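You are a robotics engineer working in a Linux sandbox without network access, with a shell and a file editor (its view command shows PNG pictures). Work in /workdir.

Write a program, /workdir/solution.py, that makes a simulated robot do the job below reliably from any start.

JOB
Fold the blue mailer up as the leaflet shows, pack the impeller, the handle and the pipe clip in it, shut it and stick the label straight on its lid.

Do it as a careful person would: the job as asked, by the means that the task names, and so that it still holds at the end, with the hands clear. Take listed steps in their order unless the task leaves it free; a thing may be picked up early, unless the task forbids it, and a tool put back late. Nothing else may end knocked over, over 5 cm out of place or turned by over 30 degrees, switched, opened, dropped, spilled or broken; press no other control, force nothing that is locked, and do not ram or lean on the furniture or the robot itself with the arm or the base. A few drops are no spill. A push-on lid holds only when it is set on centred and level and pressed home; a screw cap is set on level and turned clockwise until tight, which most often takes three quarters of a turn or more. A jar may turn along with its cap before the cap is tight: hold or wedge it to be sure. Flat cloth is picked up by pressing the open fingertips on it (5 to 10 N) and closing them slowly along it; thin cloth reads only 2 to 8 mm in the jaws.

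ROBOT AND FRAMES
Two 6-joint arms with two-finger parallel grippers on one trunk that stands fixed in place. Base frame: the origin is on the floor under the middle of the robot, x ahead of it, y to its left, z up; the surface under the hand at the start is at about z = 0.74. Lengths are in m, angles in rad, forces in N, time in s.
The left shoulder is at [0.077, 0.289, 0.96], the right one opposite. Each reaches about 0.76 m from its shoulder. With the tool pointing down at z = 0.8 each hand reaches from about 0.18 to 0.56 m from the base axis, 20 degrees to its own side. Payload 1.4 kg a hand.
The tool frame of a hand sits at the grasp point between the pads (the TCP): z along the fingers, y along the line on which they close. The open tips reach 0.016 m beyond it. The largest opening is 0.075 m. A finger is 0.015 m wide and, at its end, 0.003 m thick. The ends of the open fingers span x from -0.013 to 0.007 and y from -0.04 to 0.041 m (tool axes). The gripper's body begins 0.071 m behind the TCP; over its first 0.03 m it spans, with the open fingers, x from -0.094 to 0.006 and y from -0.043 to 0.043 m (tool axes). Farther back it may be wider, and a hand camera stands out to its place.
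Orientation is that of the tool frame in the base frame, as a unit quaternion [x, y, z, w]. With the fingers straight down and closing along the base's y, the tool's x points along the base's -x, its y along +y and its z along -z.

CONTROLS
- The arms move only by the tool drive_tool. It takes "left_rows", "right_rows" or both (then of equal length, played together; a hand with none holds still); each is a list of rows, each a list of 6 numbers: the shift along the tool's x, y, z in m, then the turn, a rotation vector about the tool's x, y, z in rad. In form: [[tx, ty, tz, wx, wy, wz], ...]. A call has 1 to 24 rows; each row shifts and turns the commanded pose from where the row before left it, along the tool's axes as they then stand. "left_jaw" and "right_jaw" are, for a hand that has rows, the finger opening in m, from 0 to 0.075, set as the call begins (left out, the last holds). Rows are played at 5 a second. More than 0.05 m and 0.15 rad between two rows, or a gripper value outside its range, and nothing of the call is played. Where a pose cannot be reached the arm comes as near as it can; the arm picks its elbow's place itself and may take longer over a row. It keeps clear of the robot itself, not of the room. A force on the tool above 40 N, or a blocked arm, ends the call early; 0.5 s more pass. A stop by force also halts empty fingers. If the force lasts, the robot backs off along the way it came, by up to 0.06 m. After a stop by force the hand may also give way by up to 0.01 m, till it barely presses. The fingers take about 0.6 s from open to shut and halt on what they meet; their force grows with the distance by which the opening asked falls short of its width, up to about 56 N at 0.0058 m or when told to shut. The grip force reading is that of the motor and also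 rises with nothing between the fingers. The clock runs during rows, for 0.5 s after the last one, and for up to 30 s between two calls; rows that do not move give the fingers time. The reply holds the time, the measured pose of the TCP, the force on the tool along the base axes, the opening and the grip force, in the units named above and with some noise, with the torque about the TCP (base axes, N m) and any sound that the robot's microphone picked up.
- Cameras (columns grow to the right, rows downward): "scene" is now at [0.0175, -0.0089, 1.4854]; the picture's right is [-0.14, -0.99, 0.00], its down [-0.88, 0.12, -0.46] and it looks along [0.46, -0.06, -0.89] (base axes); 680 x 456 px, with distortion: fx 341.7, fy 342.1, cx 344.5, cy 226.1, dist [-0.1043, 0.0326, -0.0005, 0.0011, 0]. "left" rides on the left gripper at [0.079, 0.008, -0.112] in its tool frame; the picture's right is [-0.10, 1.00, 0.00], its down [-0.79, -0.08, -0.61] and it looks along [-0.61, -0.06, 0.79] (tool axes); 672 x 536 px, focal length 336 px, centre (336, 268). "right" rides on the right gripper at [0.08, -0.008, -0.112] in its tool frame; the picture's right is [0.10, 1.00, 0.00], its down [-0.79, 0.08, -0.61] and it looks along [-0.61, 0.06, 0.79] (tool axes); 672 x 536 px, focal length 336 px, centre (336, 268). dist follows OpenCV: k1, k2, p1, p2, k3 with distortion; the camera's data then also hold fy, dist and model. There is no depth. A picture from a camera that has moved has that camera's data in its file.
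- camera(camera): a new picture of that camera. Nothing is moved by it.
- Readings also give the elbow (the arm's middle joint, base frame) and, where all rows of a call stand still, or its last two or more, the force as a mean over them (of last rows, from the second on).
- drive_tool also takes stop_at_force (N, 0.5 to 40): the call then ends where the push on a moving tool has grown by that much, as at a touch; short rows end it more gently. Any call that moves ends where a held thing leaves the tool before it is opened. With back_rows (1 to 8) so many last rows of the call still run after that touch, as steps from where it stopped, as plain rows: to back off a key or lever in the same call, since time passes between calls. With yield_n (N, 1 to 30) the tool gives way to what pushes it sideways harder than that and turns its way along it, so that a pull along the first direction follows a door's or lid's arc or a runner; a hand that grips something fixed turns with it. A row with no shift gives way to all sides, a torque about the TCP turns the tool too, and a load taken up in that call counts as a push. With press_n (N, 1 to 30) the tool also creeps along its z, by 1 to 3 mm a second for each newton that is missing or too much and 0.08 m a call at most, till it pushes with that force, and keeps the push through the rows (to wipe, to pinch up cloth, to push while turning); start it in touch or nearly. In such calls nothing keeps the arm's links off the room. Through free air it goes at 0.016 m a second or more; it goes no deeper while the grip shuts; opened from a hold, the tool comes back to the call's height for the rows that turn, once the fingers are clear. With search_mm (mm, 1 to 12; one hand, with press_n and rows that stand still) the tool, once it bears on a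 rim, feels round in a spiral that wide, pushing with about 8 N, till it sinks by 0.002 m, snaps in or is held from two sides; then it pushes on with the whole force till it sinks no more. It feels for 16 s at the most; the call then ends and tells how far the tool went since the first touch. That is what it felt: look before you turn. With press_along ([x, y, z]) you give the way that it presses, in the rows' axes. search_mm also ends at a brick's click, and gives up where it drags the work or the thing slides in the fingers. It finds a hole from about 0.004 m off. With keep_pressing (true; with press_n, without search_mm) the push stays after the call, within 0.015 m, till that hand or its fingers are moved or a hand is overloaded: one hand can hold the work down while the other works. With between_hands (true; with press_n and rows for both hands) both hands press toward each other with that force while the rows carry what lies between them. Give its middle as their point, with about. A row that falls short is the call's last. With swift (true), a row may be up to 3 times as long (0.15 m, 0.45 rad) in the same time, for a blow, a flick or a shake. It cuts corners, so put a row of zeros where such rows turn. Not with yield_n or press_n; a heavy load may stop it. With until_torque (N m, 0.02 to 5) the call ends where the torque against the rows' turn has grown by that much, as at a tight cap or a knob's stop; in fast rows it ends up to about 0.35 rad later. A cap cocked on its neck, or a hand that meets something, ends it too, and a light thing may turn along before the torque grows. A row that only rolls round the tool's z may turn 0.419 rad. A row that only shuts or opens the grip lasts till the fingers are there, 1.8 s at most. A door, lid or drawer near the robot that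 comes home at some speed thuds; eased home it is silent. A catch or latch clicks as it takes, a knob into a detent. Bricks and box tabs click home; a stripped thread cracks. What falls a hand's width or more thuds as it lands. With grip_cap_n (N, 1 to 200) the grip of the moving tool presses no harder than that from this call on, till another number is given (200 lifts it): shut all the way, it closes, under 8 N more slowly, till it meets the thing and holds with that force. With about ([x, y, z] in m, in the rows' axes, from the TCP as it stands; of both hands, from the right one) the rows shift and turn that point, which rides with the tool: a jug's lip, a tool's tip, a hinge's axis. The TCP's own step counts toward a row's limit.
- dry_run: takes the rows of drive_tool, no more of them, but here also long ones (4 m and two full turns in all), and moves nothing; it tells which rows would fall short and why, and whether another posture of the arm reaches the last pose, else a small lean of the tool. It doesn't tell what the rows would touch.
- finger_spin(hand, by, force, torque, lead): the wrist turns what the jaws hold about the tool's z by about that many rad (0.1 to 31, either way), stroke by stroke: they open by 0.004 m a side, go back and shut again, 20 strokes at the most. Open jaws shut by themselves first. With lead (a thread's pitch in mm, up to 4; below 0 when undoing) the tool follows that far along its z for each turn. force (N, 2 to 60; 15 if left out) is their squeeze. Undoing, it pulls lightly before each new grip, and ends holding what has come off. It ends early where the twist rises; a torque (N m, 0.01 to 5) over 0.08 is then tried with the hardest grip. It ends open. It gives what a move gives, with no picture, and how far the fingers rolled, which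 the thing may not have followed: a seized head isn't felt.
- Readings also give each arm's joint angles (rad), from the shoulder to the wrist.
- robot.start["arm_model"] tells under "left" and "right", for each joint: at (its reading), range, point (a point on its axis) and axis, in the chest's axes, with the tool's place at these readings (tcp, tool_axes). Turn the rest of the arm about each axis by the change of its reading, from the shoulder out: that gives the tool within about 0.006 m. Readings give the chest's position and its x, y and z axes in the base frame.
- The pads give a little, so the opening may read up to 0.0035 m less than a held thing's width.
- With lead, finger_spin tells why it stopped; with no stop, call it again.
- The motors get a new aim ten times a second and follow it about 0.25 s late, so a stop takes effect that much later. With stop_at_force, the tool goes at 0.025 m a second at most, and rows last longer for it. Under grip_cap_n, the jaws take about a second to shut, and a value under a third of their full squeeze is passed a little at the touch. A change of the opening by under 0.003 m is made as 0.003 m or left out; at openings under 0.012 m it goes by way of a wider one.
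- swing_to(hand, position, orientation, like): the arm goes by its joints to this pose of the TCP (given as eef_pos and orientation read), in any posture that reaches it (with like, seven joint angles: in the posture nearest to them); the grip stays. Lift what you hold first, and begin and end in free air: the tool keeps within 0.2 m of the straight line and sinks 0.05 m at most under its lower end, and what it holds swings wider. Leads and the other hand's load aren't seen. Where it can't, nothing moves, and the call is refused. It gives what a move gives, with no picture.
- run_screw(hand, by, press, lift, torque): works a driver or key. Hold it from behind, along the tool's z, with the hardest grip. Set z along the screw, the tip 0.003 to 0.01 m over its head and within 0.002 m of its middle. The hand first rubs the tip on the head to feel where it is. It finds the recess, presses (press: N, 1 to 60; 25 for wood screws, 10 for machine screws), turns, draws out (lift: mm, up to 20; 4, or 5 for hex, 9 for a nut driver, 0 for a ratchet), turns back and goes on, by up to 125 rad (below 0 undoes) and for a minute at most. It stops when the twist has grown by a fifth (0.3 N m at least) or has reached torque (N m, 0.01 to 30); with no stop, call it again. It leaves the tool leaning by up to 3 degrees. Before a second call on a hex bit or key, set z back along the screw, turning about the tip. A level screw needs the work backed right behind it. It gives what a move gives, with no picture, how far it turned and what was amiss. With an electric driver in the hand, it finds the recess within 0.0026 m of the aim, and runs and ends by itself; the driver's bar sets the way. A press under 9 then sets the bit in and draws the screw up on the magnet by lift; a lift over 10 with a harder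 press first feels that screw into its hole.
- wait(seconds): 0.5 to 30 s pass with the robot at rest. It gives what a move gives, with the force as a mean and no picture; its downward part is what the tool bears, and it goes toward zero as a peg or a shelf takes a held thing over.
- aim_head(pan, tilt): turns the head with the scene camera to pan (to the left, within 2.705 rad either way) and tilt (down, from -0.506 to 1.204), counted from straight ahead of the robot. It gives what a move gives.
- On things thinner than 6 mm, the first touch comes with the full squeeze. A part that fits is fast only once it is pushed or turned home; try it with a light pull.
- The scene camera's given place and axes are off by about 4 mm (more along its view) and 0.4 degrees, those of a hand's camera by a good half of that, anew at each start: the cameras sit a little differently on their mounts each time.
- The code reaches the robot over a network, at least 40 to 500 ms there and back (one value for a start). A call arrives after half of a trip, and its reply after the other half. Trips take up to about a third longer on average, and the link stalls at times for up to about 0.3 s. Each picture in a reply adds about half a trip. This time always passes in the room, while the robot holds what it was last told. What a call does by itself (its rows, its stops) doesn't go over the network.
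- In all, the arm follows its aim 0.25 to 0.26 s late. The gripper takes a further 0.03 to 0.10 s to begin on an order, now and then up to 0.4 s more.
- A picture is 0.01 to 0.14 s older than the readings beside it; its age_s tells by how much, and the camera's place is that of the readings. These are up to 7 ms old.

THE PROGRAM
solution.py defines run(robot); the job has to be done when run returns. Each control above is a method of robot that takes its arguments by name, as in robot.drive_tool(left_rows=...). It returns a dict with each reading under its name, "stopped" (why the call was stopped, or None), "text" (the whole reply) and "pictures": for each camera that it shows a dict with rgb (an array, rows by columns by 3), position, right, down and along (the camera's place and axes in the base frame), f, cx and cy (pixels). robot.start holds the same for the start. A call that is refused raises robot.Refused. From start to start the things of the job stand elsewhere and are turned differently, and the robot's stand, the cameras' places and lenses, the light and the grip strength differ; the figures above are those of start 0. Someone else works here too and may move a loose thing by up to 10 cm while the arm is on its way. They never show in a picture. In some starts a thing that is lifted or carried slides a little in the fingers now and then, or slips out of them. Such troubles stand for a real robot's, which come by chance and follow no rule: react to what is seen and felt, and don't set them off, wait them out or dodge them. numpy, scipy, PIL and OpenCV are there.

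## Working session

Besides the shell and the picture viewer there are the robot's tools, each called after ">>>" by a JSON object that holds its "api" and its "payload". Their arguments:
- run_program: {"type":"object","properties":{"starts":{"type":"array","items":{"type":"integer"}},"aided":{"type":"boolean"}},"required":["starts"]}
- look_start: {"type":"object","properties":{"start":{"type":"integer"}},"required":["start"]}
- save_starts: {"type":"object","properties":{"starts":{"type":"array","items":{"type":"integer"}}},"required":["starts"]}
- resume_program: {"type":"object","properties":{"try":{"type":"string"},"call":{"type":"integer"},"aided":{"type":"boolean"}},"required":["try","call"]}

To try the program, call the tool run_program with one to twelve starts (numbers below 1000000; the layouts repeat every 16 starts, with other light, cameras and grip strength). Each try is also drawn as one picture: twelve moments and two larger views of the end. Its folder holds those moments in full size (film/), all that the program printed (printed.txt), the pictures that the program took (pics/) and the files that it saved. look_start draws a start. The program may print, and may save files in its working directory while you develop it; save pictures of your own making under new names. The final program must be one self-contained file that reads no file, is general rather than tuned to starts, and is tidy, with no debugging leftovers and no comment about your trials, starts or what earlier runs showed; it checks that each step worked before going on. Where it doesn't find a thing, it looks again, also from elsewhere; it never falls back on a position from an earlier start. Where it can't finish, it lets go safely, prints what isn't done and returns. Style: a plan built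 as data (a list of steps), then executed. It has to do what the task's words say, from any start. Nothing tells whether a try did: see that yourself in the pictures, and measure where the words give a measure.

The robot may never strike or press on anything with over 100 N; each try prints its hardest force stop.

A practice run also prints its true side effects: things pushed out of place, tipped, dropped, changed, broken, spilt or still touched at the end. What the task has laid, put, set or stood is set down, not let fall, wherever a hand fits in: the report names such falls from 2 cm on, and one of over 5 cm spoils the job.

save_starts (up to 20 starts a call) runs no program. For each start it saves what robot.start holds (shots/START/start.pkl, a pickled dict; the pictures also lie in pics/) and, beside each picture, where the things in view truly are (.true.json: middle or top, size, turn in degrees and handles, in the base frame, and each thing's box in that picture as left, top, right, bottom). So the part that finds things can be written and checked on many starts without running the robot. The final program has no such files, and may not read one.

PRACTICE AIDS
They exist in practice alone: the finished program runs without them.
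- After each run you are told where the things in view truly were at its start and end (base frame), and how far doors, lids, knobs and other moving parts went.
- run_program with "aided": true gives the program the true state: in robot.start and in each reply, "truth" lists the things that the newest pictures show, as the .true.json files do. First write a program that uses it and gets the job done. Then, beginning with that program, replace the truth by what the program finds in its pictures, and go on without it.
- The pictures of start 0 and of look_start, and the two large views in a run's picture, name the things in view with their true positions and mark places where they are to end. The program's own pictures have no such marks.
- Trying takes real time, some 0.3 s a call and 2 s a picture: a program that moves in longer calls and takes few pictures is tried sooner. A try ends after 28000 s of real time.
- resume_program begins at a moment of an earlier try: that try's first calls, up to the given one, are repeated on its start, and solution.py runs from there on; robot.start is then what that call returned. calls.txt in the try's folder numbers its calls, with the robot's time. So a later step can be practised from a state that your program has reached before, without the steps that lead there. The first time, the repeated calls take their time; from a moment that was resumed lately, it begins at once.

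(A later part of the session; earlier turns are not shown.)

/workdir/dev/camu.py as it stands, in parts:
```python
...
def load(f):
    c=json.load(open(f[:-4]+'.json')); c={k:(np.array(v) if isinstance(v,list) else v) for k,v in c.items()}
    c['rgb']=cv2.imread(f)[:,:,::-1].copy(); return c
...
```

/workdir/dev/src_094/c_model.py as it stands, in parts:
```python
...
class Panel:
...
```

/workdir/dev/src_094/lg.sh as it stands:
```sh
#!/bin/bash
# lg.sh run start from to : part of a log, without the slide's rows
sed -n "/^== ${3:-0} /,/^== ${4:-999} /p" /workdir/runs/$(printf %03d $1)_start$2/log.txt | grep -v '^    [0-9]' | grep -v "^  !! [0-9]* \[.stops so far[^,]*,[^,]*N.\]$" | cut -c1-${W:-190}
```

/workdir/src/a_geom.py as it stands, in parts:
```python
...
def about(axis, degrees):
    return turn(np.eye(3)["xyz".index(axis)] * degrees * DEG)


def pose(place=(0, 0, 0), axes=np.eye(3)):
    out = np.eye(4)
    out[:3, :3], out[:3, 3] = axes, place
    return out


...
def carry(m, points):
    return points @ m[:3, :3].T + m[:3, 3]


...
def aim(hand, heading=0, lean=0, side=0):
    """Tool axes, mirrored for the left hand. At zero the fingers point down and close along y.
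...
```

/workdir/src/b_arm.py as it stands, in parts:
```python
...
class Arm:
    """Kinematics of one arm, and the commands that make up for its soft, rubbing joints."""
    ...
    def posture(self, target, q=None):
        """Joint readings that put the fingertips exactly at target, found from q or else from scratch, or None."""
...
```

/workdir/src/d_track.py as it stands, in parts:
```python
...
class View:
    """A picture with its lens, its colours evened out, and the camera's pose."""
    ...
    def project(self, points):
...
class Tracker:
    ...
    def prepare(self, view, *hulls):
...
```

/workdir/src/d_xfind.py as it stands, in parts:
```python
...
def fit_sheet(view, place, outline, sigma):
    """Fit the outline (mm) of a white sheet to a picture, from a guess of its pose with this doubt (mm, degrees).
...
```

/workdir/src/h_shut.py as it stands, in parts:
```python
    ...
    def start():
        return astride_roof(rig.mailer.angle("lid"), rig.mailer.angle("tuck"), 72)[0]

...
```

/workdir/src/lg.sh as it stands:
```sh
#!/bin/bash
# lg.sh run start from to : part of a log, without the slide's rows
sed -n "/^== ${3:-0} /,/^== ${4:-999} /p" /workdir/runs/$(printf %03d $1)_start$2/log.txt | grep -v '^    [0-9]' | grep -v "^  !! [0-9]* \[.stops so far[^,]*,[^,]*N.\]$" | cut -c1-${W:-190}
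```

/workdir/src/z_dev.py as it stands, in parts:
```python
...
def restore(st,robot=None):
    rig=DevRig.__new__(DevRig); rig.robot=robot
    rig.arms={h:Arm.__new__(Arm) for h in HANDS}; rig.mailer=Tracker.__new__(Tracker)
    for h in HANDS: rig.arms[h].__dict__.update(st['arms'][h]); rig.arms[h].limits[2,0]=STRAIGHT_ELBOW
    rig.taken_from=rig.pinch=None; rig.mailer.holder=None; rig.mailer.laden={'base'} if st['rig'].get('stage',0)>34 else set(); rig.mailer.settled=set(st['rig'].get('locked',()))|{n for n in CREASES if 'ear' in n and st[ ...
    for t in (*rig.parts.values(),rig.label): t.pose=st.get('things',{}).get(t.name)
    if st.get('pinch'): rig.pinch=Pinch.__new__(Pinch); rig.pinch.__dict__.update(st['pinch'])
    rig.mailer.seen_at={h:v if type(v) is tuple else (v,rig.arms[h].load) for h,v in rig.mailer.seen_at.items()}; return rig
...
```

```bash
cd /workdir/src; cat sh.py; grep -h "  label \|  miss \|^pinch" ../runs/097_start*/log.txt ../runs/094_start*/log.txt | cut -c1-110; ./sh.py 97:96 3 0.66 722 725 729 738 744 765
```

```text
#!/usr/bin/env python3
"sh.py run[:start] cols scale n...: montage of looks with the model's outline as it was before (red) and after (green) a refit"
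import sys,glob,pickle,cv2,numpy as np
sys.path.insert(0,'/workdir'); import solution as S
r,_,st=sys.argv[1].partition(':')
d=glob.glob(f'/workdir/runs/{int(r):03d}_start{st or "*"}')[0]; cols=int(sys.argv[2]); sc=float(sys.argv[3]); ims=[]
for n in sys.argv[4:]:
    plain=n.endswith('p'); n=int(n.rstrip('p')); c,pic,st,fresh=pickle.load(open(f'{d}/look{n:03d}.pkl','rb')); k=S.restore(st).mailer
    v=S.View(c,pic); k.prepare(v); im=cv2.resize(np.asarray(pic['rgb'])[:,:,::-1],None,fx=sc,fy=sc,interpolation=cv2.INTER_AREA if sc<1 else cv2.INTER_CUBIC)
    if not plain:
        for p in k.outline(v)[2]: cv2.circle(im,tuple(map(int,(p+0.5)*sc)),0,(0,0,255),-1)
        k.update(v)
        for p in k.outline(v)[2]: cv2.circle(im,tuple(map(int,(p+0.5)*sc)),1,(0,255,0),-1)
    if c!='scene': im=im[::-1,::-1].copy()
    cv2.putText(im,f'{n} {c}',(3,14),0,0.5,(0,255,255),1); ims.append(im)
H=max(i.shape[0] for i in ims);W=max(i.shape[1] for i in ims)
g=np.zeros((H*((len(ims)+cols-1)//cols),W*cols,3),np.uint8)
for k,i in enumerate(ims): g[k//cols*H:k//cols*H+i.shape[0],k%cols*W:k%cols*W+i.shape[1]]=i
cv2.imwrite('/tmp/m.png',g)
pinched #207 l:[ 65.6  68.1 139.1] F[1 1 1] j2.3/53 lbe=-7 lw=3
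pinch 9.0 corner 1 rise 30 30 z [10.  0.  0.] x [ 0. 10. -0.] #704 
  label 1.00 [-5.6  0.1 -1. ] [-0.7 -0.2  0.2] #706 box(421,20,29) e(-2,0,-0) 
  label 0.97 [-0.4  2.3  0.1] [-0.   0.3  0.4] #709 
  miss 0.97 [ 7.2 -5.6  2.3] -0.7 [-0.1 26.4 -0.7] L[ 15. -25.  92.] yaw-1 t26 z[0.81, 0.853] f[0.494, -0.352,
  miss 0.97 [0.2 0.3 2.4] -0.2 [ 0.1 25.5 -0.2] L[  8. -19.  92.] yaw-1 t25 z[0.811, 0.853] f[0.494, -0.352, 0
  miss 0.90 [-0.4  0.2  3. ] -0.2 [ 0.1  9.8 -0.2] L[  4. -20.  84.] yaw0 t12 z[0.811, 0.837] f[0.494, -0.352,
  miss 1.00 [-2.8 -1.4  2.4] -0.8 [-0.5 -1.8 -0.8] L[ -0. -19.  69.] yaw0 t2 z[0.807, 0.811] f[0.494, -0.352, 
  miss 1.00 [-2.8 -1.7  2.2] -0.7 [-0.5 -1.8 -0.7] L[ -1. -20.  69.] yaw0 t2 z[0.807, 0.811] f[0.494, -0.352, 
pinched #205 l:[ 67.9  67.7 134.6] F[1 0 0] j2.2/60 box(327,14,-1) e(2,2,1) lbe=-4 lw=2
pinched #235 l:[ 59.7  67.5 133.3] F[-2  0  3] j2.2/58 lbe=-12 lw=2
pinched #187 l:[ 58.9  67.8 131.9] F[0 2 3] j2.3/51 box(321,90,0) e(6,1,0) lbe=-10 lw=2
pinch 9.0 corner 1 rise 30 30 z [10.  0.  0.] x [  0. -10.  -0.] #779 
  label 1.00 [-2.5 -1.6  0.5] [ 0.3 -0.4  0. ] #781 
  label 0.97 [-2.1  0.8  0.1] [0.1 0.2 0.1] #784 
  miss 0.94 [7.  2.2 5. ] -0.5 [-0.4 24.4 -0.6] L[ 14. -17.  91.] yaw-1 t24 z[0.81, 0.851] f[0.435, -0.249, 0.
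  miss 1.00 [0.3 3.1 5.7] 0.8 [-0.6 26.3  0.7] L[  7. -17.  92.] yaw0 t26 z[0.811, 0.853] f[0.435, -0.249, 0.7
  miss 0.82 [0.4 0.  3.7] 0.9 [-1.4 10.8  0.7] L[  4. -19.  83.] yaw1 t11 z[0.811, 0.836] f[0.435, -0.249, 0.7
  miss 1.00 [-1.4  3.1  7.6] 0.7 [-0.4  7.1  0.7] L[  2. -19.  79.] yaw1 t8 z[0.812, 0.825] f[0.435, -0.249, 0
  miss 1.00 [-2.2  4.9  5.8] 0.3 [-0.5 -1.3  0.3] L[  0. -19.  69.] yaw1 t2 z[0.807, 0.811] f[0.435, -0.249, 0
pinched #207 l:[ 70.5  69.4 133.8] F[-1 -1  0] j2.1/60 box(333,12,-2) e(-5,4,1) lbe=-4 lw=2
pinched #222 l:[ 59.1  67.7 133.3] F[-1  2  3] j2.1/56 box(324,23,-1) e(4,5,1) lbe=-13 lw=2
pinched #232 l:[ 60.6  68.3 135.5] F[-1  0  0] j2.2/58 box(328,9,0) e(-3,4,1) lbe=-13 lw=3
pinch 9.0 corner 1 rise 30 30 z [10.  0.  0.] x [ 0. 10. -0.] #724 
  label 0.93 [ 2.9 -2.7  1.2] [-1.1 -0.2  0.6] #726 lid=86 tuck=93
  label 0.78 [-0.  -0.6 -0.4] [-0.2  0.5 -0.7] #729 
  miss 1.00 [1.8 2.9 1.4] -0.0 [ 1.1 31.5  0.3] L[ 10. -17.  96.] yaw-1 t32 z[0.811, 0.861] f[0.573, -0.4, 0.7
  miss 0.98 [-0.4  2.5  1. ] 0.7 [ 0.4 29.2  0.8] L[  7. -18.  95.] yaw0 t29 z[0.811, 0.858] f[0.573, -0.4, 0.
  miss 0.88 [1.6 1.8 1.1] 0.4 [ 1.9 16.6  0.6] L[  6. -21.  89.] yaw0 t19 z[0.811, 0.846] f[0.573, -0.4, 0.777
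  miss 0.65 [-2.2  0.3  8.5] 0.5 [-0.7  3.2  0.5] L[  1. -21.  81.] yaw1 t10 z[0.812, 0.829] f[0.573, -0.4, 0.
  miss 1.00 [-2.2  2.1  4.3] 1.1 [-0.9 -1.8  1.1] L[  0. -20.  69.] yaw1 t2 z[0.807, 0.811] f[0.573, -0.4, 0.7
pinched #206 l:[ 65.9  68.4 134.6] F[-3  1  0] j2.2/50 lbe=-5 lw=2
pinched #374 l:[ 49.8  67.8 134.1] F[4 0 0] j2.3/58 box(321,43,-2) e(6,2,2) lbe=-12 lw=2
pinch 7.5 corner 1 rise 30 30 z [ 8.7 -5.   0. ] x [-5.  -8.7 -0. ] #919 
  label 1.00 [-0.6  1.   0.3] [-0.2 -0.6  1.5] #921 
  label 0.97 [-0.7 -0.1  0.3] [ 0.   0.3 -0.5] #924 
  miss 0.94 [6.  6.1 1.3] 0.5 [ 0.5 27.4  0.6] L[ 12. -15.  93.] yaw-1 t27 z[0.811, 0.855] f[0.426, -0.289, 0.
  miss 0.97 [ 0.1 -0.1  1.1] -0.2 [ 0.1 28.4 -0.2] L[  6. -21.  93.] yaw-2 t28 z[0.811, 0.855] f[0.426, -0.289
  miss 0.91 [-0.5 -2.4  1.3] -0.7 [ 0.2  9.9 -0.7] L[  3. -23.  84.] yaw-1 t11 z[0.811, 0.837] f[0.426, -0.289
  miss 1.00 [-4.8 -3.7  2.4] -0.9 [-0.6 -1.7 -0.9] L[ -1. -22.  69.] yaw0 t2 z[0.807, 0.811] f[0.426, -0.289, 
  miss 1.00 [-3.5 -0.5  4.7] -0.9 [-0.6 -1.6 -0.9] L[ -1. -22.  69.] yaw0 t2 z[0.807, 0.811] f[0.426, -0.289, 
pinched #212 l:[ 58.6  68.7 133.9] F[0 1 5] j2.2/56 lbe=-13 lw=1
pinch 9.0 corner 1 rise 30 30 z [10.  0.  0.] x [ 0. 10. -0.] #720 
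  label 1.00 [-5.3 -3.5  0.1] [-1.1  0.2  0.3] #722 
  label 0.73 [-16.1   9.   10.3] [-1.3  2.7 -2.6] #725 
  miss 0.09 [ 5.5 -1.6 -2.9] -1.9 [ 0.9 23.5 -1.7] L[-129. -500.   75.] yaw-5 t0 z[0.814, 0.816] f[0.551, -0.4
  miss 0.26 [ 1.9 -5.5  0.5] -6.9 [-2.8  3.6 -7. ] L[-129. -500.   75.] yaw-5 t0 z[0.814, 0.816] f[0.551, -0.4
  miss 0.40 [-4.7 -7.9  1.9] -2.0 [ 0.1  0.2 -2. ] L[-129. -500.   75.] yaw-5 t0 z[0.814, 0.816] f[0.551, -0.4
  miss 0.41 [ -4.5 -10.5   2.5] -2.5 [ 2.7  0.2 -2.5] L[-129. -500.   75.] yaw-5 t0 z[0.814, 0.816] f[0.551, -
pinched #201 l:[ 69.4  67.5 135.5] F[0 0 0] j2.4/53 box(328,20,1) e(12,2,0) back=83 lbe=-5 lw=2 lid=5
pinch 9.0 corner 1 rise 30 30 z [10.  0.  0.] x [ 0. 10. -0.] #860 
  label 0.99 [-4.8  0.  -2.9] [-0.6 -0.5 -0.8] #862 lid=77 tuck=101
  label 0.94 [-1.5  1.3  1.3] [0.4 0.2 0.1] #865 
  miss 0.91 [11.4 -3.3 -3.4] -0.2 [ 0.5 24.7 -0.2] L[ 17. -23.  90.] yaw-1 t24 z[0.809, 0.851] f[0.555, -0.324
  miss 0.93 [ 1.5 -0.5  0.2] 0.1 [ 0.9 24.7  0.3] L[  7. -21.  93.] yaw-1 t25 z[0.813, 0.854] f[0.555, -0.324,
  miss 0.87 [ 2.4 -2.1 -0.1] -0.1 [ 0.3 13.1 -0.1] L[  6. -23.  87.] yaw0 t13 z[0.813, 0.842] f[0.555, -0.324,
  miss 0.59 [ 1.3 -5.6  5. ] -0.5 [ 0.1  1.5 -0.5] L[  4. -23.  82.] yaw0 t12 z[0.813, 0.832] f[0.555, -0.324,
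  miss 0.57 [-2.   2.  13.1] -7.6 [-0.8  2.7 -7.6] L[  5. -22.  84.] yaw0 t14 z[0.813, 0.836] f[0.555, -0.324,
  miss 0.56 [-0.3 -6.4 11.7] -0.5 [-0.5  3.  -0.5] L[  5. -22.  84.] yaw0 t14 z[0.813, 0.836] f[0.555, -0.324,
  miss 0.20 [-6.8  8.2 -0.4] -7.0 [-1.2  0.1 -7. ] L[  5. -22.  81.] yaw0 t11 z[0.812, 0.83] f[0.555, -0.324, 
pinched #223 l:[ 56.9  68.2 133.2] F[4 0 0] j2.2/57 box(317,29,0) e(6,-1,-0) lbe=-10 lw=2
pinch 4.5 corner 1 rise 60 30 z [ 8.7 -5.   0. ] x [-5.  -8.7 -0. ] #729 
  label 0.99 [ 2.2 -0.6  3.3] [-0.6 -0.3  1.1] #731 
  label 0.89 [-1.1  1.1 -0.5] [-0.1  0.2  0. ] #734 
  miss 0.97 [ 6.7 -0.2  0.3] -1.3 [ 0.3 25.3 -1.3] L[ 13. -19.  92.] yaw-3 t26 z[0.811, 0.853] f[0.31, -0.376,
  miss 1.00 [-1.   0.2  0.6] -0.1 [ 0.3 26.2 -0. ] L[  5. -19.  93.] yaw-1 t27 z[0.811, 0.854] f[0.31, -0.376,
  miss 0.92 [1.  0.2 1.1] -0.3 [ 0.6 10.3 -0.2] L[  5. -20.  84.] yaw-1 t13 z[0.811, 0.838] f[0.31, -0.376, 0.
  miss 1.00 [-2.9  1.3  3.6] -0.6 [-0.7 -1.8 -0.6] L[  1. -18.  69.] yaw0 t2 z[0.807, 0.811] f[0.31, -0.376, 0
  miss 1.00 [-1.7  4.1  5.6] -0.6 [-0.7 -1.7 -0.6] L[  1. -18.  69.] yaw0 t2 z[0.807, 0.811] f[0.31, -0.376, 0
pinched #229 l:[ 61.7  68.  133.8] F[-1  2  3] j2.1/56 box(333,13,-5) e(-2,-1,0) lbe=-11 lw=2
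pinched #202 l:[ 63.9  67.8 132.8] F[-2  1  2] j2.3/53 box(322,20,-3) e(13,-0,0) lbe=-8 lw=2
pinched #208 l:[ 62.2  68.  136.9] F[4 0 0] j2.3/54 box(329,26,-1) e(-4,2,1) lbe=-13 lw=4
pinch -3.6 corner 1 rise 60 45 z [ 7.1 -7.1  0. ] x [-7.1 -7.1 -0. ] #690 
  label 0.66 [-4.3 -0.7  3.6] [-0.7  0.8 -0. ] #692 box(394,13,24) e(-1,0,1) 
  label 0.87 [ 0.5  1.1 -0.6] [ 0.2  0.  -0. ] #695 
  miss 0.95 [ 3.  -1.9  0.8] -1.8 [ 0.2 23.5 -1.8] L[ 10. -23.  94.] yaw-3 t26 z[0.811, 0.857] f[0.264, -0.319
  miss 0.96 [0.2 0.5 0.6] 0.7 [-0.3 23.5  0.7] L[  7. -22.  94.] yaw0 t26 z[0.811, 0.857] f[0.264, -0.319, 0.7
  miss 0.81 [-1.9  1.1  0.9] 0.7 [ 0.3 10.   0.7] L[  3. -22.  87.] yaw0 t13 z[0.811, 0.843] f[0.264, -0.319, 
  miss 1.00 [-4.3  1.8  3.8] 0.6 [-0.6 -1.7  0.6] L[ -1. -20.  69.] yaw1 t2 z[0.807, 0.811] f[0.264, -0.319, 0
  miss 1.00 [-4.   3.   5.4] 0.9 [-0.6  0.8  0.9] L[ -1. -20.  72.] yaw1 t1 z[0.811, 0.813] f[0.264, -0.319, 0
pinched #211 l:[ 58.8  69.  133.2] F[-3 -1  0] j2.2/58 box(329,10,0) e(2,1,1) lbe=-13 lw=2
pinch 9.0 corner 1 rise 30 30 z [10.  0.  0.] x [ 0. 10. -0.] #722 
  label 1.00 [-0.2 -2.   1.3] [-1.5 -0.3 -1.1] #724 
  label 0.94 [-1.6  2.1  1.1] [ 0.2 -0.1  0.1] #727 
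  miss 0.97 [6.3 0.9 0.2] -0.4 [ 0.7 27.9 -0.3] L[ 13. -19.  93.] yaw-2 t28 z[0.811, 0.856] f[0.573, -0.4, 0.7
  miss 0.98 [0.6 0.8 0.3] 0.3 [ 0.4 29.6  0.4] L[  8. -20.  94.] yaw-2 t30 z[0.811, 0.857] f[0.573, -0.4, 0.77
  miss 0.89 [ 0.5 -2.1  0.7] -0.2 [ 0.7 12.1 -0.1] L[  4. -23.  85.] yaw-1 t14 z[0.811, 0.84] f[0.573, -0.4, 0
  miss 1.00 [-2.  -4.   0.1] -0.3 [-0.4 -2.2 -0.3] L[ -2. -23.  69.] yaw-1 t2 z[0.807, 0.811] f[0.573, -0.4, 0
  miss 0.99 [-2.  -3.6  0.3] -0.4 [-0.3 -2.  -0.4] L[ -2. -23.  69.] yaw-1 t2 z[0.807, 0.811] f[0.573, -0.4, 0
pinched #348 l:[ 48.5  68.6 133.4] F[2 0 0] j2.2/58 box(314,35,0) e(10,2,1) lbe=-22 lw=1
pinched #242 l:[ 58.4  69.2 134.8] F[4 2 0] j2.2/56 box(316,32,-1) e(5,0,1) lbe=-13 lw=1
pinched #215 l:[ 66.8  67.7 135.8] F[0 1 5] j2.3/56 box(331,10,-1) e(-5,-1,0) lbe=-6 lw=2
pinch 7.2 corner -1 rise 30 30 z [ 9.7 -2.6  0. ] x [ 2.6  9.7 -0. ] #703 
  label 0.92 [-8.9 -5.9  0.8] [-1.5  0.3 -0.6] #705 
  label 0.88 [-1.1 -1.7 -2.5] [ 0.9 -0.1  1.3] #708 
  miss 0.99 [ 1.8  4.  -0.1] -1.0 [-1.2 27.5 -1.4] L[  8. -15.  93.] yaw0 t29 z[0.811, 0.856] f[0.618, -0.506,
  miss 0.96 [-1.8  1.   0.3] 0.5 [-2.5 30.1 -0.2] L[  4. -19.  95.] yaw2 t31 z[0.811, 0.859] f[0.618, -0.506, 
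  miss 0.95 [-0.7 -0.5 -0.5] -0.0 [-1.8 17.1 -0.3] L[  2. -20.  87.] yaw0 t18 z[0.811, 0.844] f[0.618, -0.506,
  miss 1.00 [-4.  -2.2 -1. ] 0.1 [-0.4 -1.8  0.1] L[ -2. -20.  69.] yaw0 t2 z[0.807, 0.811] f[0.618, -0.506, 0
  miss 1.00 [-4.1 -2.8 -1.1] 0.2 [-0.3 -1.9  0.2] L[ -2. -20.  69.] yaw0 t2 z[0.807, 0.811] f[0.618, -0.506, 0
pinched #245 l:[ 60.5  68.5 134.1] F[ 1  0 -2] j2.2/52 box(326,25,-1) e(3,-4,-0) lbe=-10 lw=2
pinch 6.8 corner 1 rise 45 30 z [9.7 2.6 0. ] x [-2.6  9.7 -0. ] #974 
  label 1.00 [ 4.4 -6.9  2.7] [-1.  -0.2  0.2] #976 
  label 0.98 [ 0.1  1.3 -1.3] [-0.   0.2  0.4] #979 
  miss 0.90 [7.1 1.9 2.1] -0.4 [ 0.3 28.2 -0.3] L[ 13. -20.  93.] yaw-2 t29 z[0.811, 0.856] f[0.381, -0.391, 0
  miss 0.98 [-0.1  1.5  1.7] -0.2 [ 0.1 29.7 -0.1] L[  6. -20.  94.] yaw-2 t30 z[0.811, 0.857] f[0.381, -0.391
  miss 0.88 [ 0.2 -0.5  1.5] -0.1 [-0.6 11.3 -0.2] L[  3. -21.  85.] yaw-1 t13 z[0.811, 0.839] f[0.381, -0.391
  miss 1.00 [-2.2 -1.5  2.1] -0.5 [-0.8 -1.9 -0.5] L[ -2. -21.  69.] yaw0 t2 z[0.807, 0.811] f[0.381, -0.391, 
  miss 1.00 [-2.1 -1.5  2.2] -0.4 [-0.7 -1.9 -0.4] L[ -2. -21.  69.] yaw0 t2 z[0.807, 0.811] f[0.381, -0.391, 
pinched #210 l:[ 73.6  67.6 133.9] F[5 0 0] j2.3/53 lbe=-1 lw=2
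pinch 9.0 corner 1 rise 30 30 z [10.  0.  0.] x [ 0. 10. -0.] #741 
  label 1.00 [-7.2 -6.5 -0.1] [-1.2 -0.2 -0.3] #743 
  label 0.97 [-1.7  2.2  1. ] [-0.1  0.2  0.2] #746 
  miss 0.70 [ 2.4 11.8 -5. ] -1.7 [ 6.7 28.7 -0.1] L[ 12. -79.  87.] yaw-4 t29 z[0.799, 0.855] f[0.494, -0.352
  miss 0.65 [ 1.5  5.9 -1.1] 1.3 [ 8.8 26.4  3.4] L[  9. -92.  86.] yaw-4 t29 z[0.797, 0.854] f[0.494, -0.352,
  miss 0.69 [ 0.3  1.1 -0.4] 0.1 [ 9.4 23.4  2.1] L[  6. -96.  84.] yaw-5 t27 z[0.796, 0.851] f[0.494, -0.352,
  miss 0.67 [ 0.4  1.4 -1.2] 1.8 [10.7 12.9  3. ] L[  5. -98.  75.] yaw-3 t18 z[0.792, 0.838] f[0.494, -0.352,
  miss 0.00 [0. 0. 0.] 0.0 [0. 0. 0.] L[  8. -94.  50.] yaw2 t82 z[0.74, 0.839] f[0.494, -0.352, 0.777] #792 b
  miss 0.26 [-7.2 -2.5  0.5] -1.1 [ 0.8 -0.4 -1.1] L[  8. -94.  50.] yaw2 t82 z[0.74, 0.839] f[0.494, -0.352, 
  miss 0.27 [-9.2 -4.9  0.9] -0.2 [ 0.9 -0.4 -0.2] L[  8. -94.  50.] yaw2 t82 z[0.74, 0.839] f[0.494, -0.352, 
  miss 0.22 [-9.5 -7.8  1.2] 0.4 [-1.5 -0.1  0.4] L[  8. -94.  50.] yaw2 t82 z[0.74, 0.839] f[0.494, -0.352, 0
pinched #278 l:[ 57.8  70.1 133.1] F[-3 -1  0] j2.3/56 box(316,28,0) e(5,-1,-0) lbe=-13 lw=1
pinch 8.2 corner 1 rise 30 30 z [9.7 2.6 0. ] x [-2.6  9.7 -0. ] #816 
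  label 0.96 [ 2.5 -4.4  4. ] [-0.8 -0.7 -0.1] #818 box(380,16,25) e(4,-3,-1) 
  label 0.94 [-0.8  0.5 -1.8] [-0.3  0.  -0.1] #821 
  miss 0.82 [ 5.4 -2.6 -1.5] -0.1 [-0.7 29.5 -0.3] L[ 12. -18.  93.] yaw-2 t29 z[0.811, 0.856] f[0.51, -0.344,
  miss 0.98 [-0.8  3.1  2.5] 0.0 [ 0.1 29.   0.1] L[  6. -16.  93.] yaw-2 t29 z[0.811, 0.856] f[0.51, -0.344, 
  miss 0.93 [-0.6 -0.9  0.6] 0.2 [-0.5 29.8  0. ] L[  6. -18.  94.] yaw-2 t29 z[0.811, 0.857] f[0.51, -0.344, 
  miss 0.90 [-0.1 -0.5  2.5] -0.5 [-0.6 15.2 -0.6] L[  4. -19.  86.] yaw-1 t16 z[0.811, 0.841] f[0.51, -0.344,
  miss 1.00 [-3.8 -0.1  4.1] -1.0 [-0.6 -0.8 -1. ] L[ -2. -19.  70.] yaw-1 t2 z[0.808, 0.811] f[0.51, -0.344, 
  miss 1.00 [-3.7 -0.3  4. ] -1.0 [-0.7 -0.7 -0.9] L[ -2. -19.  70.] yaw-1 t1 z[0.808, 0.811] f[0.51, -0.344, 
pinched #190 l:[ 64.2  69.6 140.8] F[-1  0  0] j2.2/51 box(325,87,-3) e(8,-3,1) back=80 lbe=-15 lw=1 lid=10 tuTraceback (most recent call last):
  File "/workdir/src/./sh.py", line 8, in <module>
    plain=n.endswith('p'); n=int(n.rstrip('p')); c,pic,st,fresh=pickle.load(open(f'{d}/look{n:03d}.pkl','rb')); k=S.restore(st).mailer
                                                                            ~~~~^^^^^^^^^^^^^^^^^^^^^^^^^^^^^
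FileNotFoundError: [Errno 2] No such file or directory: '/workdir/runs/097_start96/look729.pkl'
```

```bash
cd /workdir/src; cat > /tmp/lf.py <<'EOF'
import sys,pickle,cv2,numpy as np
sys.path.insert(0,'/workdir'); import solution as S
ims=[]
for f in sys.argv[1:]:
    c,pic,st,fresh=pickle.load(open(f'/workdir/runs/{f}.pkl','rb')); r=S.restore(st); v=S.View(c,pic); r.mailer.prepare(v)
    im=np.asarray(pic['rgb'])[:,:,::-1].copy()
    rim=S.Panel('',None,None,None,S.LABEL).rim[:,:3]
    found,share=S.fit_sheet(v,r.label.pose,S.LABEL,(12,12,10,3,3,4))
    for P,col in((r.label.pose,(0,0,255)),(found,(0,255,0))):
        for p in v.project(S.carry(P,rim)): cv2.circle(im,tuple(map(int,p)),1,col,-1)
    ims.append(im[::-1,::-1]); sys.stdout.write(f'{f} {share:.2f}\n')
cv2.imwrite('/tmp/m.png',np.hstack(ims))
EOF
python3 /tmp/lf.py 097_start96/look722 097_start96/look725; ls ../runs/097_start96/pics | tail -22 | tr '\n' ' '
```

```text
097_start96/look722 1.00
097_start96/look725 0.73
785_right.json 785_right.png 787_right.json 787_right.png 789_right.json 789_right.png 791_right.json 791_right.png 795_left.json 795_left.png 796_scene.json 796_scene.png 798_left.json 798_left.png 807_right.json 807_right.png 816_left.json 816_left.png 819_left.json 819_left.png 858_left.json 858_left.png 
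```

View /tmp/m.png

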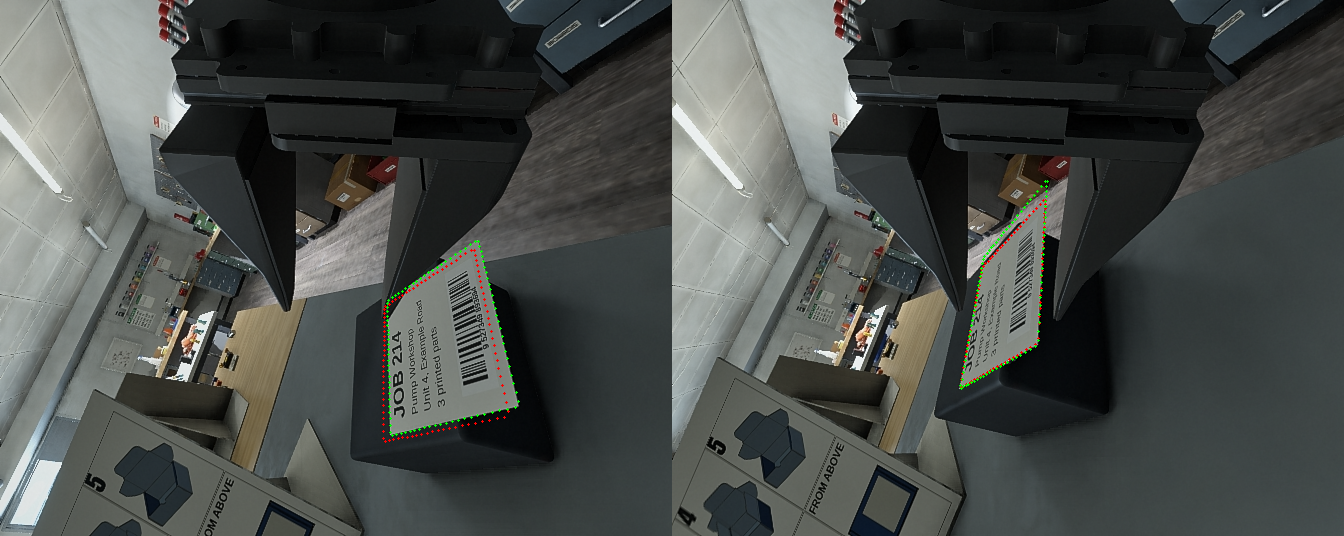

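```bash
cd /workdir/src; for s in 102 105 106 108 110 111 98 101 109; do echo START $s; W=150 ./lg.sh 97 $s 49 50 | awk '/^shut/{print; exit} /^(close 125|roof|down|lead 18)/{print}' | sed -E 's/ #[0-9]+//; s/\[[-0-9. ]+\] l:/l:/; s/ F\[[-0-9 ]+\]//' | cut -c1-120; done
```

```text
START 102
lead 18 100 l:[  8.9   2.9 141.3] j72.2/1 lid=25 tuck=84
close 125 l:[ 11.   -2.6 134.5] j46.2/1 box(413,20,27) e(-13,2,1) lid=35 tuck=93
roof 27 125 seen 35 94+-1.9 l:[-19.5  -5.2 128.1] j46.2/1 box(420,22,27) e(1,8,2) lid=45 tuck=84
roof 36 125 seen 45 87+-2.0 l:[-31.8  -5.9 119.1] j40.5/0 box(425,28,27) e(2,8,2) lw=88 lid=55 tuck=77
roof 44 125 seen 51 82+-2.7 l:[-41.4  -8.7 107.2] j35.5/0 box(429,34,26) e(-4,13,5) lid=65 tuck=65
down l:[-54.9  -6.9  84.9] j46.5/0 box(429,35,26) e(-4,12,5) lid=78 tuck=53
down l:[-62.6  -6.   85.1] j60.5/0 box(426,34,26) e(-1,13,5) 
down l:[-73.4  -4.3  76.4] j73.5/0 box(422,34,26) e(3,13,5) lid=84
down l:[-73.6  -4.6  73.5] j73.5/0 lid=86 tuck=47
down l:[-74.   -4.8  71.8] j73.5/0 tuck=42
down l:[-74.   -5.   70.8] j73.5/0 box(422,33,26) e(3,14,5) tuck=40
roof 89 90 seen 55 42+-1.4 l:[-65.9   3.8 163.1] j73.5/0 box(421,33,26) e(10,2,1) lid=55 tuck=43
shut 55 42 box(421,33,26) e(5,1,-0) 
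START 105
lead 18 100 l:[ 17.2   1.4 142.6] j72.1/0 tuck=99
close 125 l:[ 17.5  -1.7 135. ] j45.1/1 box(389,8,23) e(15,12,2) lid=9 tuck=130
roof 27 125 seen 14 131+-2.7 l:[ 19.    1.3 127.7] j45.1/1 box(389,8,23) e(11,8,2) lid=11 tuck=134
roof 36 125 seen 33 125+-7.0 l:[ 22.7   0.4 121.3] j45.2/2 box(383,3,22) e(11,9,3) lid=8 tuck=137
roof 44 125 seen 41 126+-6.0 l:[ 12.4   3.8 109.9] j45.4/2 box(370,-2,23) e(24,10,12) 
down l:[ 2.7  5.6 94.1] j45.5/3 box(362,-5,22) e(32,13,13) lid=18 tuck=135
down l:[-2.7  4.5 97. ] j59.9/2 lid=12 tuck=92
down l:[-8.8  2.9 95.9] j74.2/1 box(362,-5,22,t3) e(32,13,13) lid=14
down l:[-7.2  2.  95.1] j74.2/2 box(362,-5,22,t4) e(32,13,13) lid=17
down l:[-0.2 -0.5 91.4] j74.5/3 box(364,-5,22,t13) e(30,13,13) lid=28
down l:[ 1.3 -4.3 90.8] j74.4/3 box(364,-6,21,t15) e(30,14,14) lid=32
roof 89 90 seen 10 68+-1.5 l:[ 19.   -4.7 182.9] j73.9/0 box(365,-8,21,t3) e(22,14,5) lid=12 tuck=66
shut 17 68 box(362,0,18) e(3,1,1) 
START 106
lead 18 100 l:[ 15.8   2.2 137.9] j72.5/1 tuck=100
close 125 l:[ 17.3  -1.5 137.1] j46.2/1 box(394,0,24) e(10,19,2) lid=7 tuck=128
roof 27 125 seen 19 125+-7.0 l:[ 20.6  -0.2 131.5] j43.7/1 box(393,-1,24) e(5,16,3) lid=11 tuck=133
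roof 36 125 seen 32 125+-7.0 l:[ 20.1   4.4 131.7] j43.9/2 box(393,-1,24) e(6,9,3) lid=15 tuck=137
roof 44 125 seen 33 125+-7.0 l:[ 15.4   5.8 109.9] j43.9/1 box(374,-7,25) e(20,11,12) lid=10
down l:[  7.    6.9 100.1] j45.6/6 box(369,-9,24,t2) e(25,13,13) lid=22 tuck=134
down l:[  4.3   5.5 102.2] j60.3/4 box(370,-9,24,t4) e(24,13,13) lid=19 tuck=98
down l:[ -2.4   3.5 100.4] j74.8/2 box(370,-9,24,t7) e(24,13,13) lid=22
down l:[ 0.9  1.6 98.6] j74.8/3 box(371,-9,24,t10) e(23,13,13) lid=27
down l:[11.9 -2.3 92.3] j75.0/4 box(374,-8,24,t23) e(20,12,13) lid=43 tuck=94
down l:[11.7 -3.3 91.7] j73.5/4 box(373,-8,23,t23) e(21,12,14) lid=45 tuck=88
roof 89 90 seen 12 90+-6.9 l:[ 15.6   0.  176.3] j72.9/0 box(374,-9,20,t4) e(16,16,6) lid=18 tuck=61
shut 23 91 box(368,-5,19) e(-5,7,1) lid=23 tuck=66
START 108
lead 18 100 l:[ 17.5   0.9 142.7] j72.3/1 lid=15 tuck=102
close 125 l:[ 12.6  -3.7 144.6] j46.5/1 box(389,3,23) e(14,18,2) lid=16 tuck=115
roof 27 125 seen 28 125+-7.0 l:[  8.1  -6.1 131.4] j45.9/7 box(389,3,23) e(7,20,2) lid=26
roof 36 125 seen 43 125+-7.0 l:[ -9.6   1.1 125.5] j45.3/2 box(415,7,25) e(13,11,2) lid=40 tuck=112
roof 44 125 seen 68 126+-6.3 l:[-23.6   5.4 115.2] j45.3/1 box(415,13,24) e(17,5,3) lid=53 tuck=108
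down l:[-30.3   9.2 107.5] j45.3/2 box(415,15,24) e(17,3,3) lid=57 tuck=104
down l:[-52.2  27.1  79.8] j60.6/0 box(404,22,24) e(28,-4,3) lid=83 tuck=68
down l:[-58.6  26.   77.2] j73.8/1 box(405,23,24) e(27,-5,3) lid=84 tuck=62
down l:[-59.   24.8  74.6] j73.8/0 box(405,22,24) e(27,-4,3) front=91 tuck=56
down l:[-59.4  16.8  73.1] j73.8/0 box(408,15,24) e(24,3,3) lid=86 tuck=53
down l:[-59.3  17.   71.5] j73.8/1 tuck=49
roof 89 90 seen 68 30+-4.3 l:[-61.3  12.7 166.8] j73.8/0 box(408,12,24) e(27,7,2) lid=54 tuck=59
shut 65 34 box(408,12,24) e(6,7,1) 
START 110
lead 18 100 l:[ 15.3   1.  140.1] j72.2/0 back=91 lid=13 tuck=102
close 125 l:[ 14.3  -1.4 136.3] j45.0/1 box(376,21,29) e(28,0,-1) lid=7 tuck=126
roof 27 125 seen 23 125+-7.0 l:[ 19.1   3.9 129.2] j45.2/1 box(376,21,29) e(24,-5,-1) lid=9 tuck=132
roof 36 125 seen 16 127+-1.9 l:[ 16.6  -0.5 123.3] j45.2/1 box(376,20,29) e(20,-1,-1) lid=13 tuck=136
roof 44 125 seen 43 125+-6.1 l:[  7.6  -3.7 111.1] j45.2/2 box(362,10,29) e(33,7,9) lid=10
down l:[-2.4 -2.  94.3] j45.6/4 box(352,5,28,t1) e(43,12,10) lid=20
down l:[-0.8 -3.7 95.8] j60.4/4 box(352,5,28,t7) e(43,12,10) tuck=95
down l:[-7.9 -3.8 94.6] j75.0/2 box(353,5,28,t9) e(42,12,10) lid=22
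down l:[-5.3 -5.4 93.9] j75.0/2 box(353,6,28,t12) e(42,11,10) lid=26
down l:[ 1.8 -7.9 88.3] j75.0/2 box(356,7,28,t21) e(39,10,10) lid=39 tuck=89
down l:[ 2.9 -8.6 87.3] j75.0/2 box(356,6,28,t22) e(39,11,10) lid=40
roof 89 90 seen 9 91+-3.3 l:[ 26.8  -4.7 172.6] j74.0/0 box(348,2,25,t8) e(35,8,2) back=90 lid=16 tuck=60
shut 23 91 box(344,3,25) e(14,-7,-1) tuck=65
START 111
lead 18 100 l:[ 18.8   1.2 141.7] j72.2/0 lid=13 tuck=105
close 125 l:[ 11.1  -1.3 143.8] j45.2/2 box(393,5,23) e(14,17,4) lid=16
roof 27 125 seen 27 125+-7.0 l:[  7.2  -1.6 133.7] j45.6/2 box(393,5,23) e(9,16,3) lid=25
roof 36 125 seen 38 125+-7.0 l:[ -4.9  -3.3 121.7] j45.6/3 box(407,5,24) e(5,18,3) lid=37
roof 44 125 seen 49 125+-7.0 l:[-12.2  -4.3 110.6] j45.6/2 box(413,7,25) e(4,17,2) lid=47
down l:[-22.5   5.1  84.5] j45.2/1 box(415,17,24) e(2,7,3) lid=70 tuck=104
down l:[-32.9   7.1  82.8] j60.5/1 box(411,16,24) e(6,8,3) lid=73
down l:[-46.3   5.3  77. ] j74.5/0 box(406,13,23) e(11,11,4) lid=78 tuck=100
down l:[-50.5   5.5  71.4] j74.5/0 box(403,12,23) e(14,12,4) lid=84 tuck=96
down l:[-51.    5.5  65.3] j74.5/1 lid=89 tuck=90
down l:[-50.7   5.3  63.1] j74.5/0 lid=91 tuck=88
roof 89 90 seen 89 90+-7.0 l:[-43.6   9.8 158. ] j74.5/0 box(403,12,23) e(14,10,6) 
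shut 89 85 box(403,12,23) e(8,5,2) 
START 98
lead 18 100 l:[ 13.3   2.5 144.5] j72.1/1 lid=18 tuck=91
close 125 l:[ 12.4  -1.  140.4] j44.4/5 box(393,13,25) e(12,8,1) tuck=115
roof 27 125 seen 30 125+-7.0 l:[  5.6  -4.  129.8] j44.1/3 box(398,12,26) e(6,9,1) lid=28
roof 36 125 seen 39 125+-7.0 l:[ -3.6  -6.2 121.6] j43.9/2 box(404,11,26) e(5,11,2) lid=37
roof 44 125 seen 48 125+-7.0 l:[-11.6  -6.6 112.3] j43.9/2 box(406,12,26) e(5,11,2) lid=46
down l:[-23.    3.4  84.5] j46.0/0 box(410,26,26) e(1,-3,2) lid=71 tuck=103
down l:[-31.6   3.2  83.8] j60.1/0 box(407,25,26) e(4,-2,2) lid=73
down l:[-44.8   9.2  73.8] j74.2/1 box(400,26,26) e(11,-3,2) lid=82 tuck=97
down l:[-46.    7.6  69.1] j74.2/0 box(400,25,26) e(11,-2,2) lid=86 tuck=93
down l:[-46.4   7.5  64.7] j74.2/0 lid=90 tuck=90
down l:[-46.8   6.7  63.1] j74.2/1 
roof 89 90 seen 89 90+-7.0 l:[-43.5   0.5 165.9] j74.1/0 box(400,24,26) e(12,-2,3) 
shut 90 86 box(400,24,26) e(7,-1,0) 
START 101
lead 18 100 l:[ 14.9   1.5 140.7] j72.1/1 tuck=100
close 125 l:[ 12.2  -4.  147.4] j45.3/1 lid=17
roof 27 125 seen 32 125+-7.0 l:[  5.7  -5.9 128.2] j45.6/2 box(412,7,28) e(-6,12,-0) lid=30
roof 36 125 seen 42 125+-7.0 l:[ -4.9  -8.8 119.3] j45.5/1 box(422,10,29) e(-8,13,1) lid=40
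roof 44 125 seen 52 125+-7.0 l:[-14.1  -9.1 108.3] j45.6/2 box(434,20,29) e(-11,11,0) lid=51 tuck=111
down l:[-29.8  -1.   83.6] j45.3/1 box(430,25,28) e(-7,6,1) lid=72 tuck=103
down l:[-38.6   0.6  82.9] j60.4/1 box(428,25,28) e(-5,6,1) lid=74
down l:[-52.7  -0.4  76.4] j74.4/1 box(422,20,28) e(1,11,1) lid=80 tuck=98
down l:[-54.8   0.3  69.3] j74.4/1 box(421,20,28) e(2,11,1) lid=86 tuck=94
down l:[-55.   -0.   62.8] j74.4/1 lid=91 tuck=88
down l:[-54.9  -0.4  62.8] j74.4/1 
roof 89 90 seen 90 90+-7.0 l:[-45.1   7.1 161. ] j74.2/0 box(421,19,28) e(2,5,2) 
shut 90 85 box(421,19,28) e(-2,1,1) 
START 109
lead 18 100 l:[ 15.7   0.3 144.6] j72.1/1 lid=16 tuck=96
close 125 l:[ 16.6  -1.8 134.9] j45.0/1 box(396,10,26) e(5,15,2) lid=13 tuck=129
roof 27 125 seen 19 127+-2.1 l:[ 18.8   5.1 133.7] j45.0/0 box(396,10,26) e(5,7,2) lid=15 tuck=133
roof 36 125 seen 24 125+-1.8 l:[ 13.4   4.6 125.6] j45.1/1 lid=20 tuck=136
roof 44 125 seen 34 125+-1.7 l:[  5.6   3.8 115.1] j45.2/2 box(396,10,26) e(5,10,3) lid=30
down l:[-18.3   3.1  87.7] j45.4/3 box(392,7,26) e(9,13,3) lid=66 tuck=131
down l:[-26.    4.   82.9] j58.2/2 lid=73 tuck=110
down l:[-38.9   6.8  73. ] j74.4/1 box(386,7,26) e(15,13,3) lid=85 tuck=94
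down l:[-39.2   6.7  68.6] j74.2/1 lid=91 tuck=89
down l:[-39.    6.1  67.7] j74.2/0 
down l:[-38.7   5.8  68.1] j74.2/0 
roof 89 90 seen 89 90+-7.0 l:[-31.3   8.6 158.6] j74.2/0 box(386,7,26) e(9,10,3) 
shut 89 88 box(386,7,26) e(-6,9,1) 
```

```bash
cat > /tmp/t2.py <<'EOF'
import sys,pickle,numpy as np
sys.path.insert(0,'/workdir'); import solution as S
W=sys.stdout.write
st=pickle.load(open(f'/workdir/shots/0/start.pkl','rb')); R=S.Arm('right',st); L=S.Arm('left',st)
def m(a,P):
    q=a.posture(P); return ' -- ' if q is None else '%.2f(%d)'%(np.abs(a.limits.T-q).min(),np.abs(a.limits.T-q).min(0).argmin())
for x,y,yaw in ((0.41,0.02,30),(0.41,0.02,20),(0.41,0.02,10),(0.38,0.02,30),(0.38,0.02,20),(0.41,0.06,20),(0.41,-0.02,20),(0.41,0.06,10),(0.425,0.06,0)):
    F=S.pose((x,y,0.74),S.about('z',yaw))
    W(f'{x} {y} {yaw} R: '+' '.join(m(R,F@S.pose((0,-0.087,0.063),S.aim('right',h,l,s))) for h,l,s in ((0,0,72),(0,0,65),(0,20,72),(0,-20,72),(-15,0,72),(0,40,72)))
      +' L: '+' '.join(m(L,F@S.pose((X,0,z),S.aim('left',90,25,sd))) for X,z,sd in ((0.045,0.22,24),(0.045,0.18,24),(0.015,0.14,0),(-0.015,0.085,-18),(-0.04,0.068,-5)))+'\n')
EOF
cd /tmp; python3 /tmp/t2.py
```

```text
0.41 0.02 30 R:  --   --  0.26(4)  --  0.29(4) 0.39(4) L:  --  0.26(3) 0.84(3) 1.18(2) 1.20(3)
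0.41 0.02 20 R:  --  0.24(3) 0.30(4)  --  0.29(4) 0.46(3) L:  --   --  0.78(3) 1.12(2) 1.18(2)
0.41 0.02 10 R: 0.28(4) 0.40(4) 0.41(4)  --  0.35(4) 0.18(3) L:  --   --  0.71(3) 1.08(2) 1.16(3)
0.38 0.02 30 R:  --   --  0.26(4)  --  0.29(4) 0.40(4) L: 0.22(3) 0.39(3) 0.89(3) 1.08(2) 1.10(2)
0.38 0.02 20 R: 0.26(3) 0.42(4) 0.31(4)  --  0.29(4) 0.35(3) L:  --  0.18(3) 0.84(3) 1.02(2) 1.07(2)
0.41 0.06 20 R: 0.28(3) 0.41(4) 0.35(4)  --  0.31(4) 0.41(3) L:  --   --  0.80(3) 0.99(2) 1.05(2)
0.41 -0.02 20 R:  --  0.07(3) 0.27(4)  --  0.28(4) 0.45(4) L:  --   --  0.75(3) 1.23(3) 1.14(3)
0.41 0.06 10 R: 0.29(4) 0.41(4) 0.49(4)  --  0.42(4) 0.17(3) L:  --   --  0.72(3) 0.96(2) 1.05(2)
0.425 0.06 0 R: 0.36(4) 0.47(4) 0.50(3) 0.26(3) 0.56(4)  --  L:  --   --  0.59(3) 1.01(2) 1.09(3)
```

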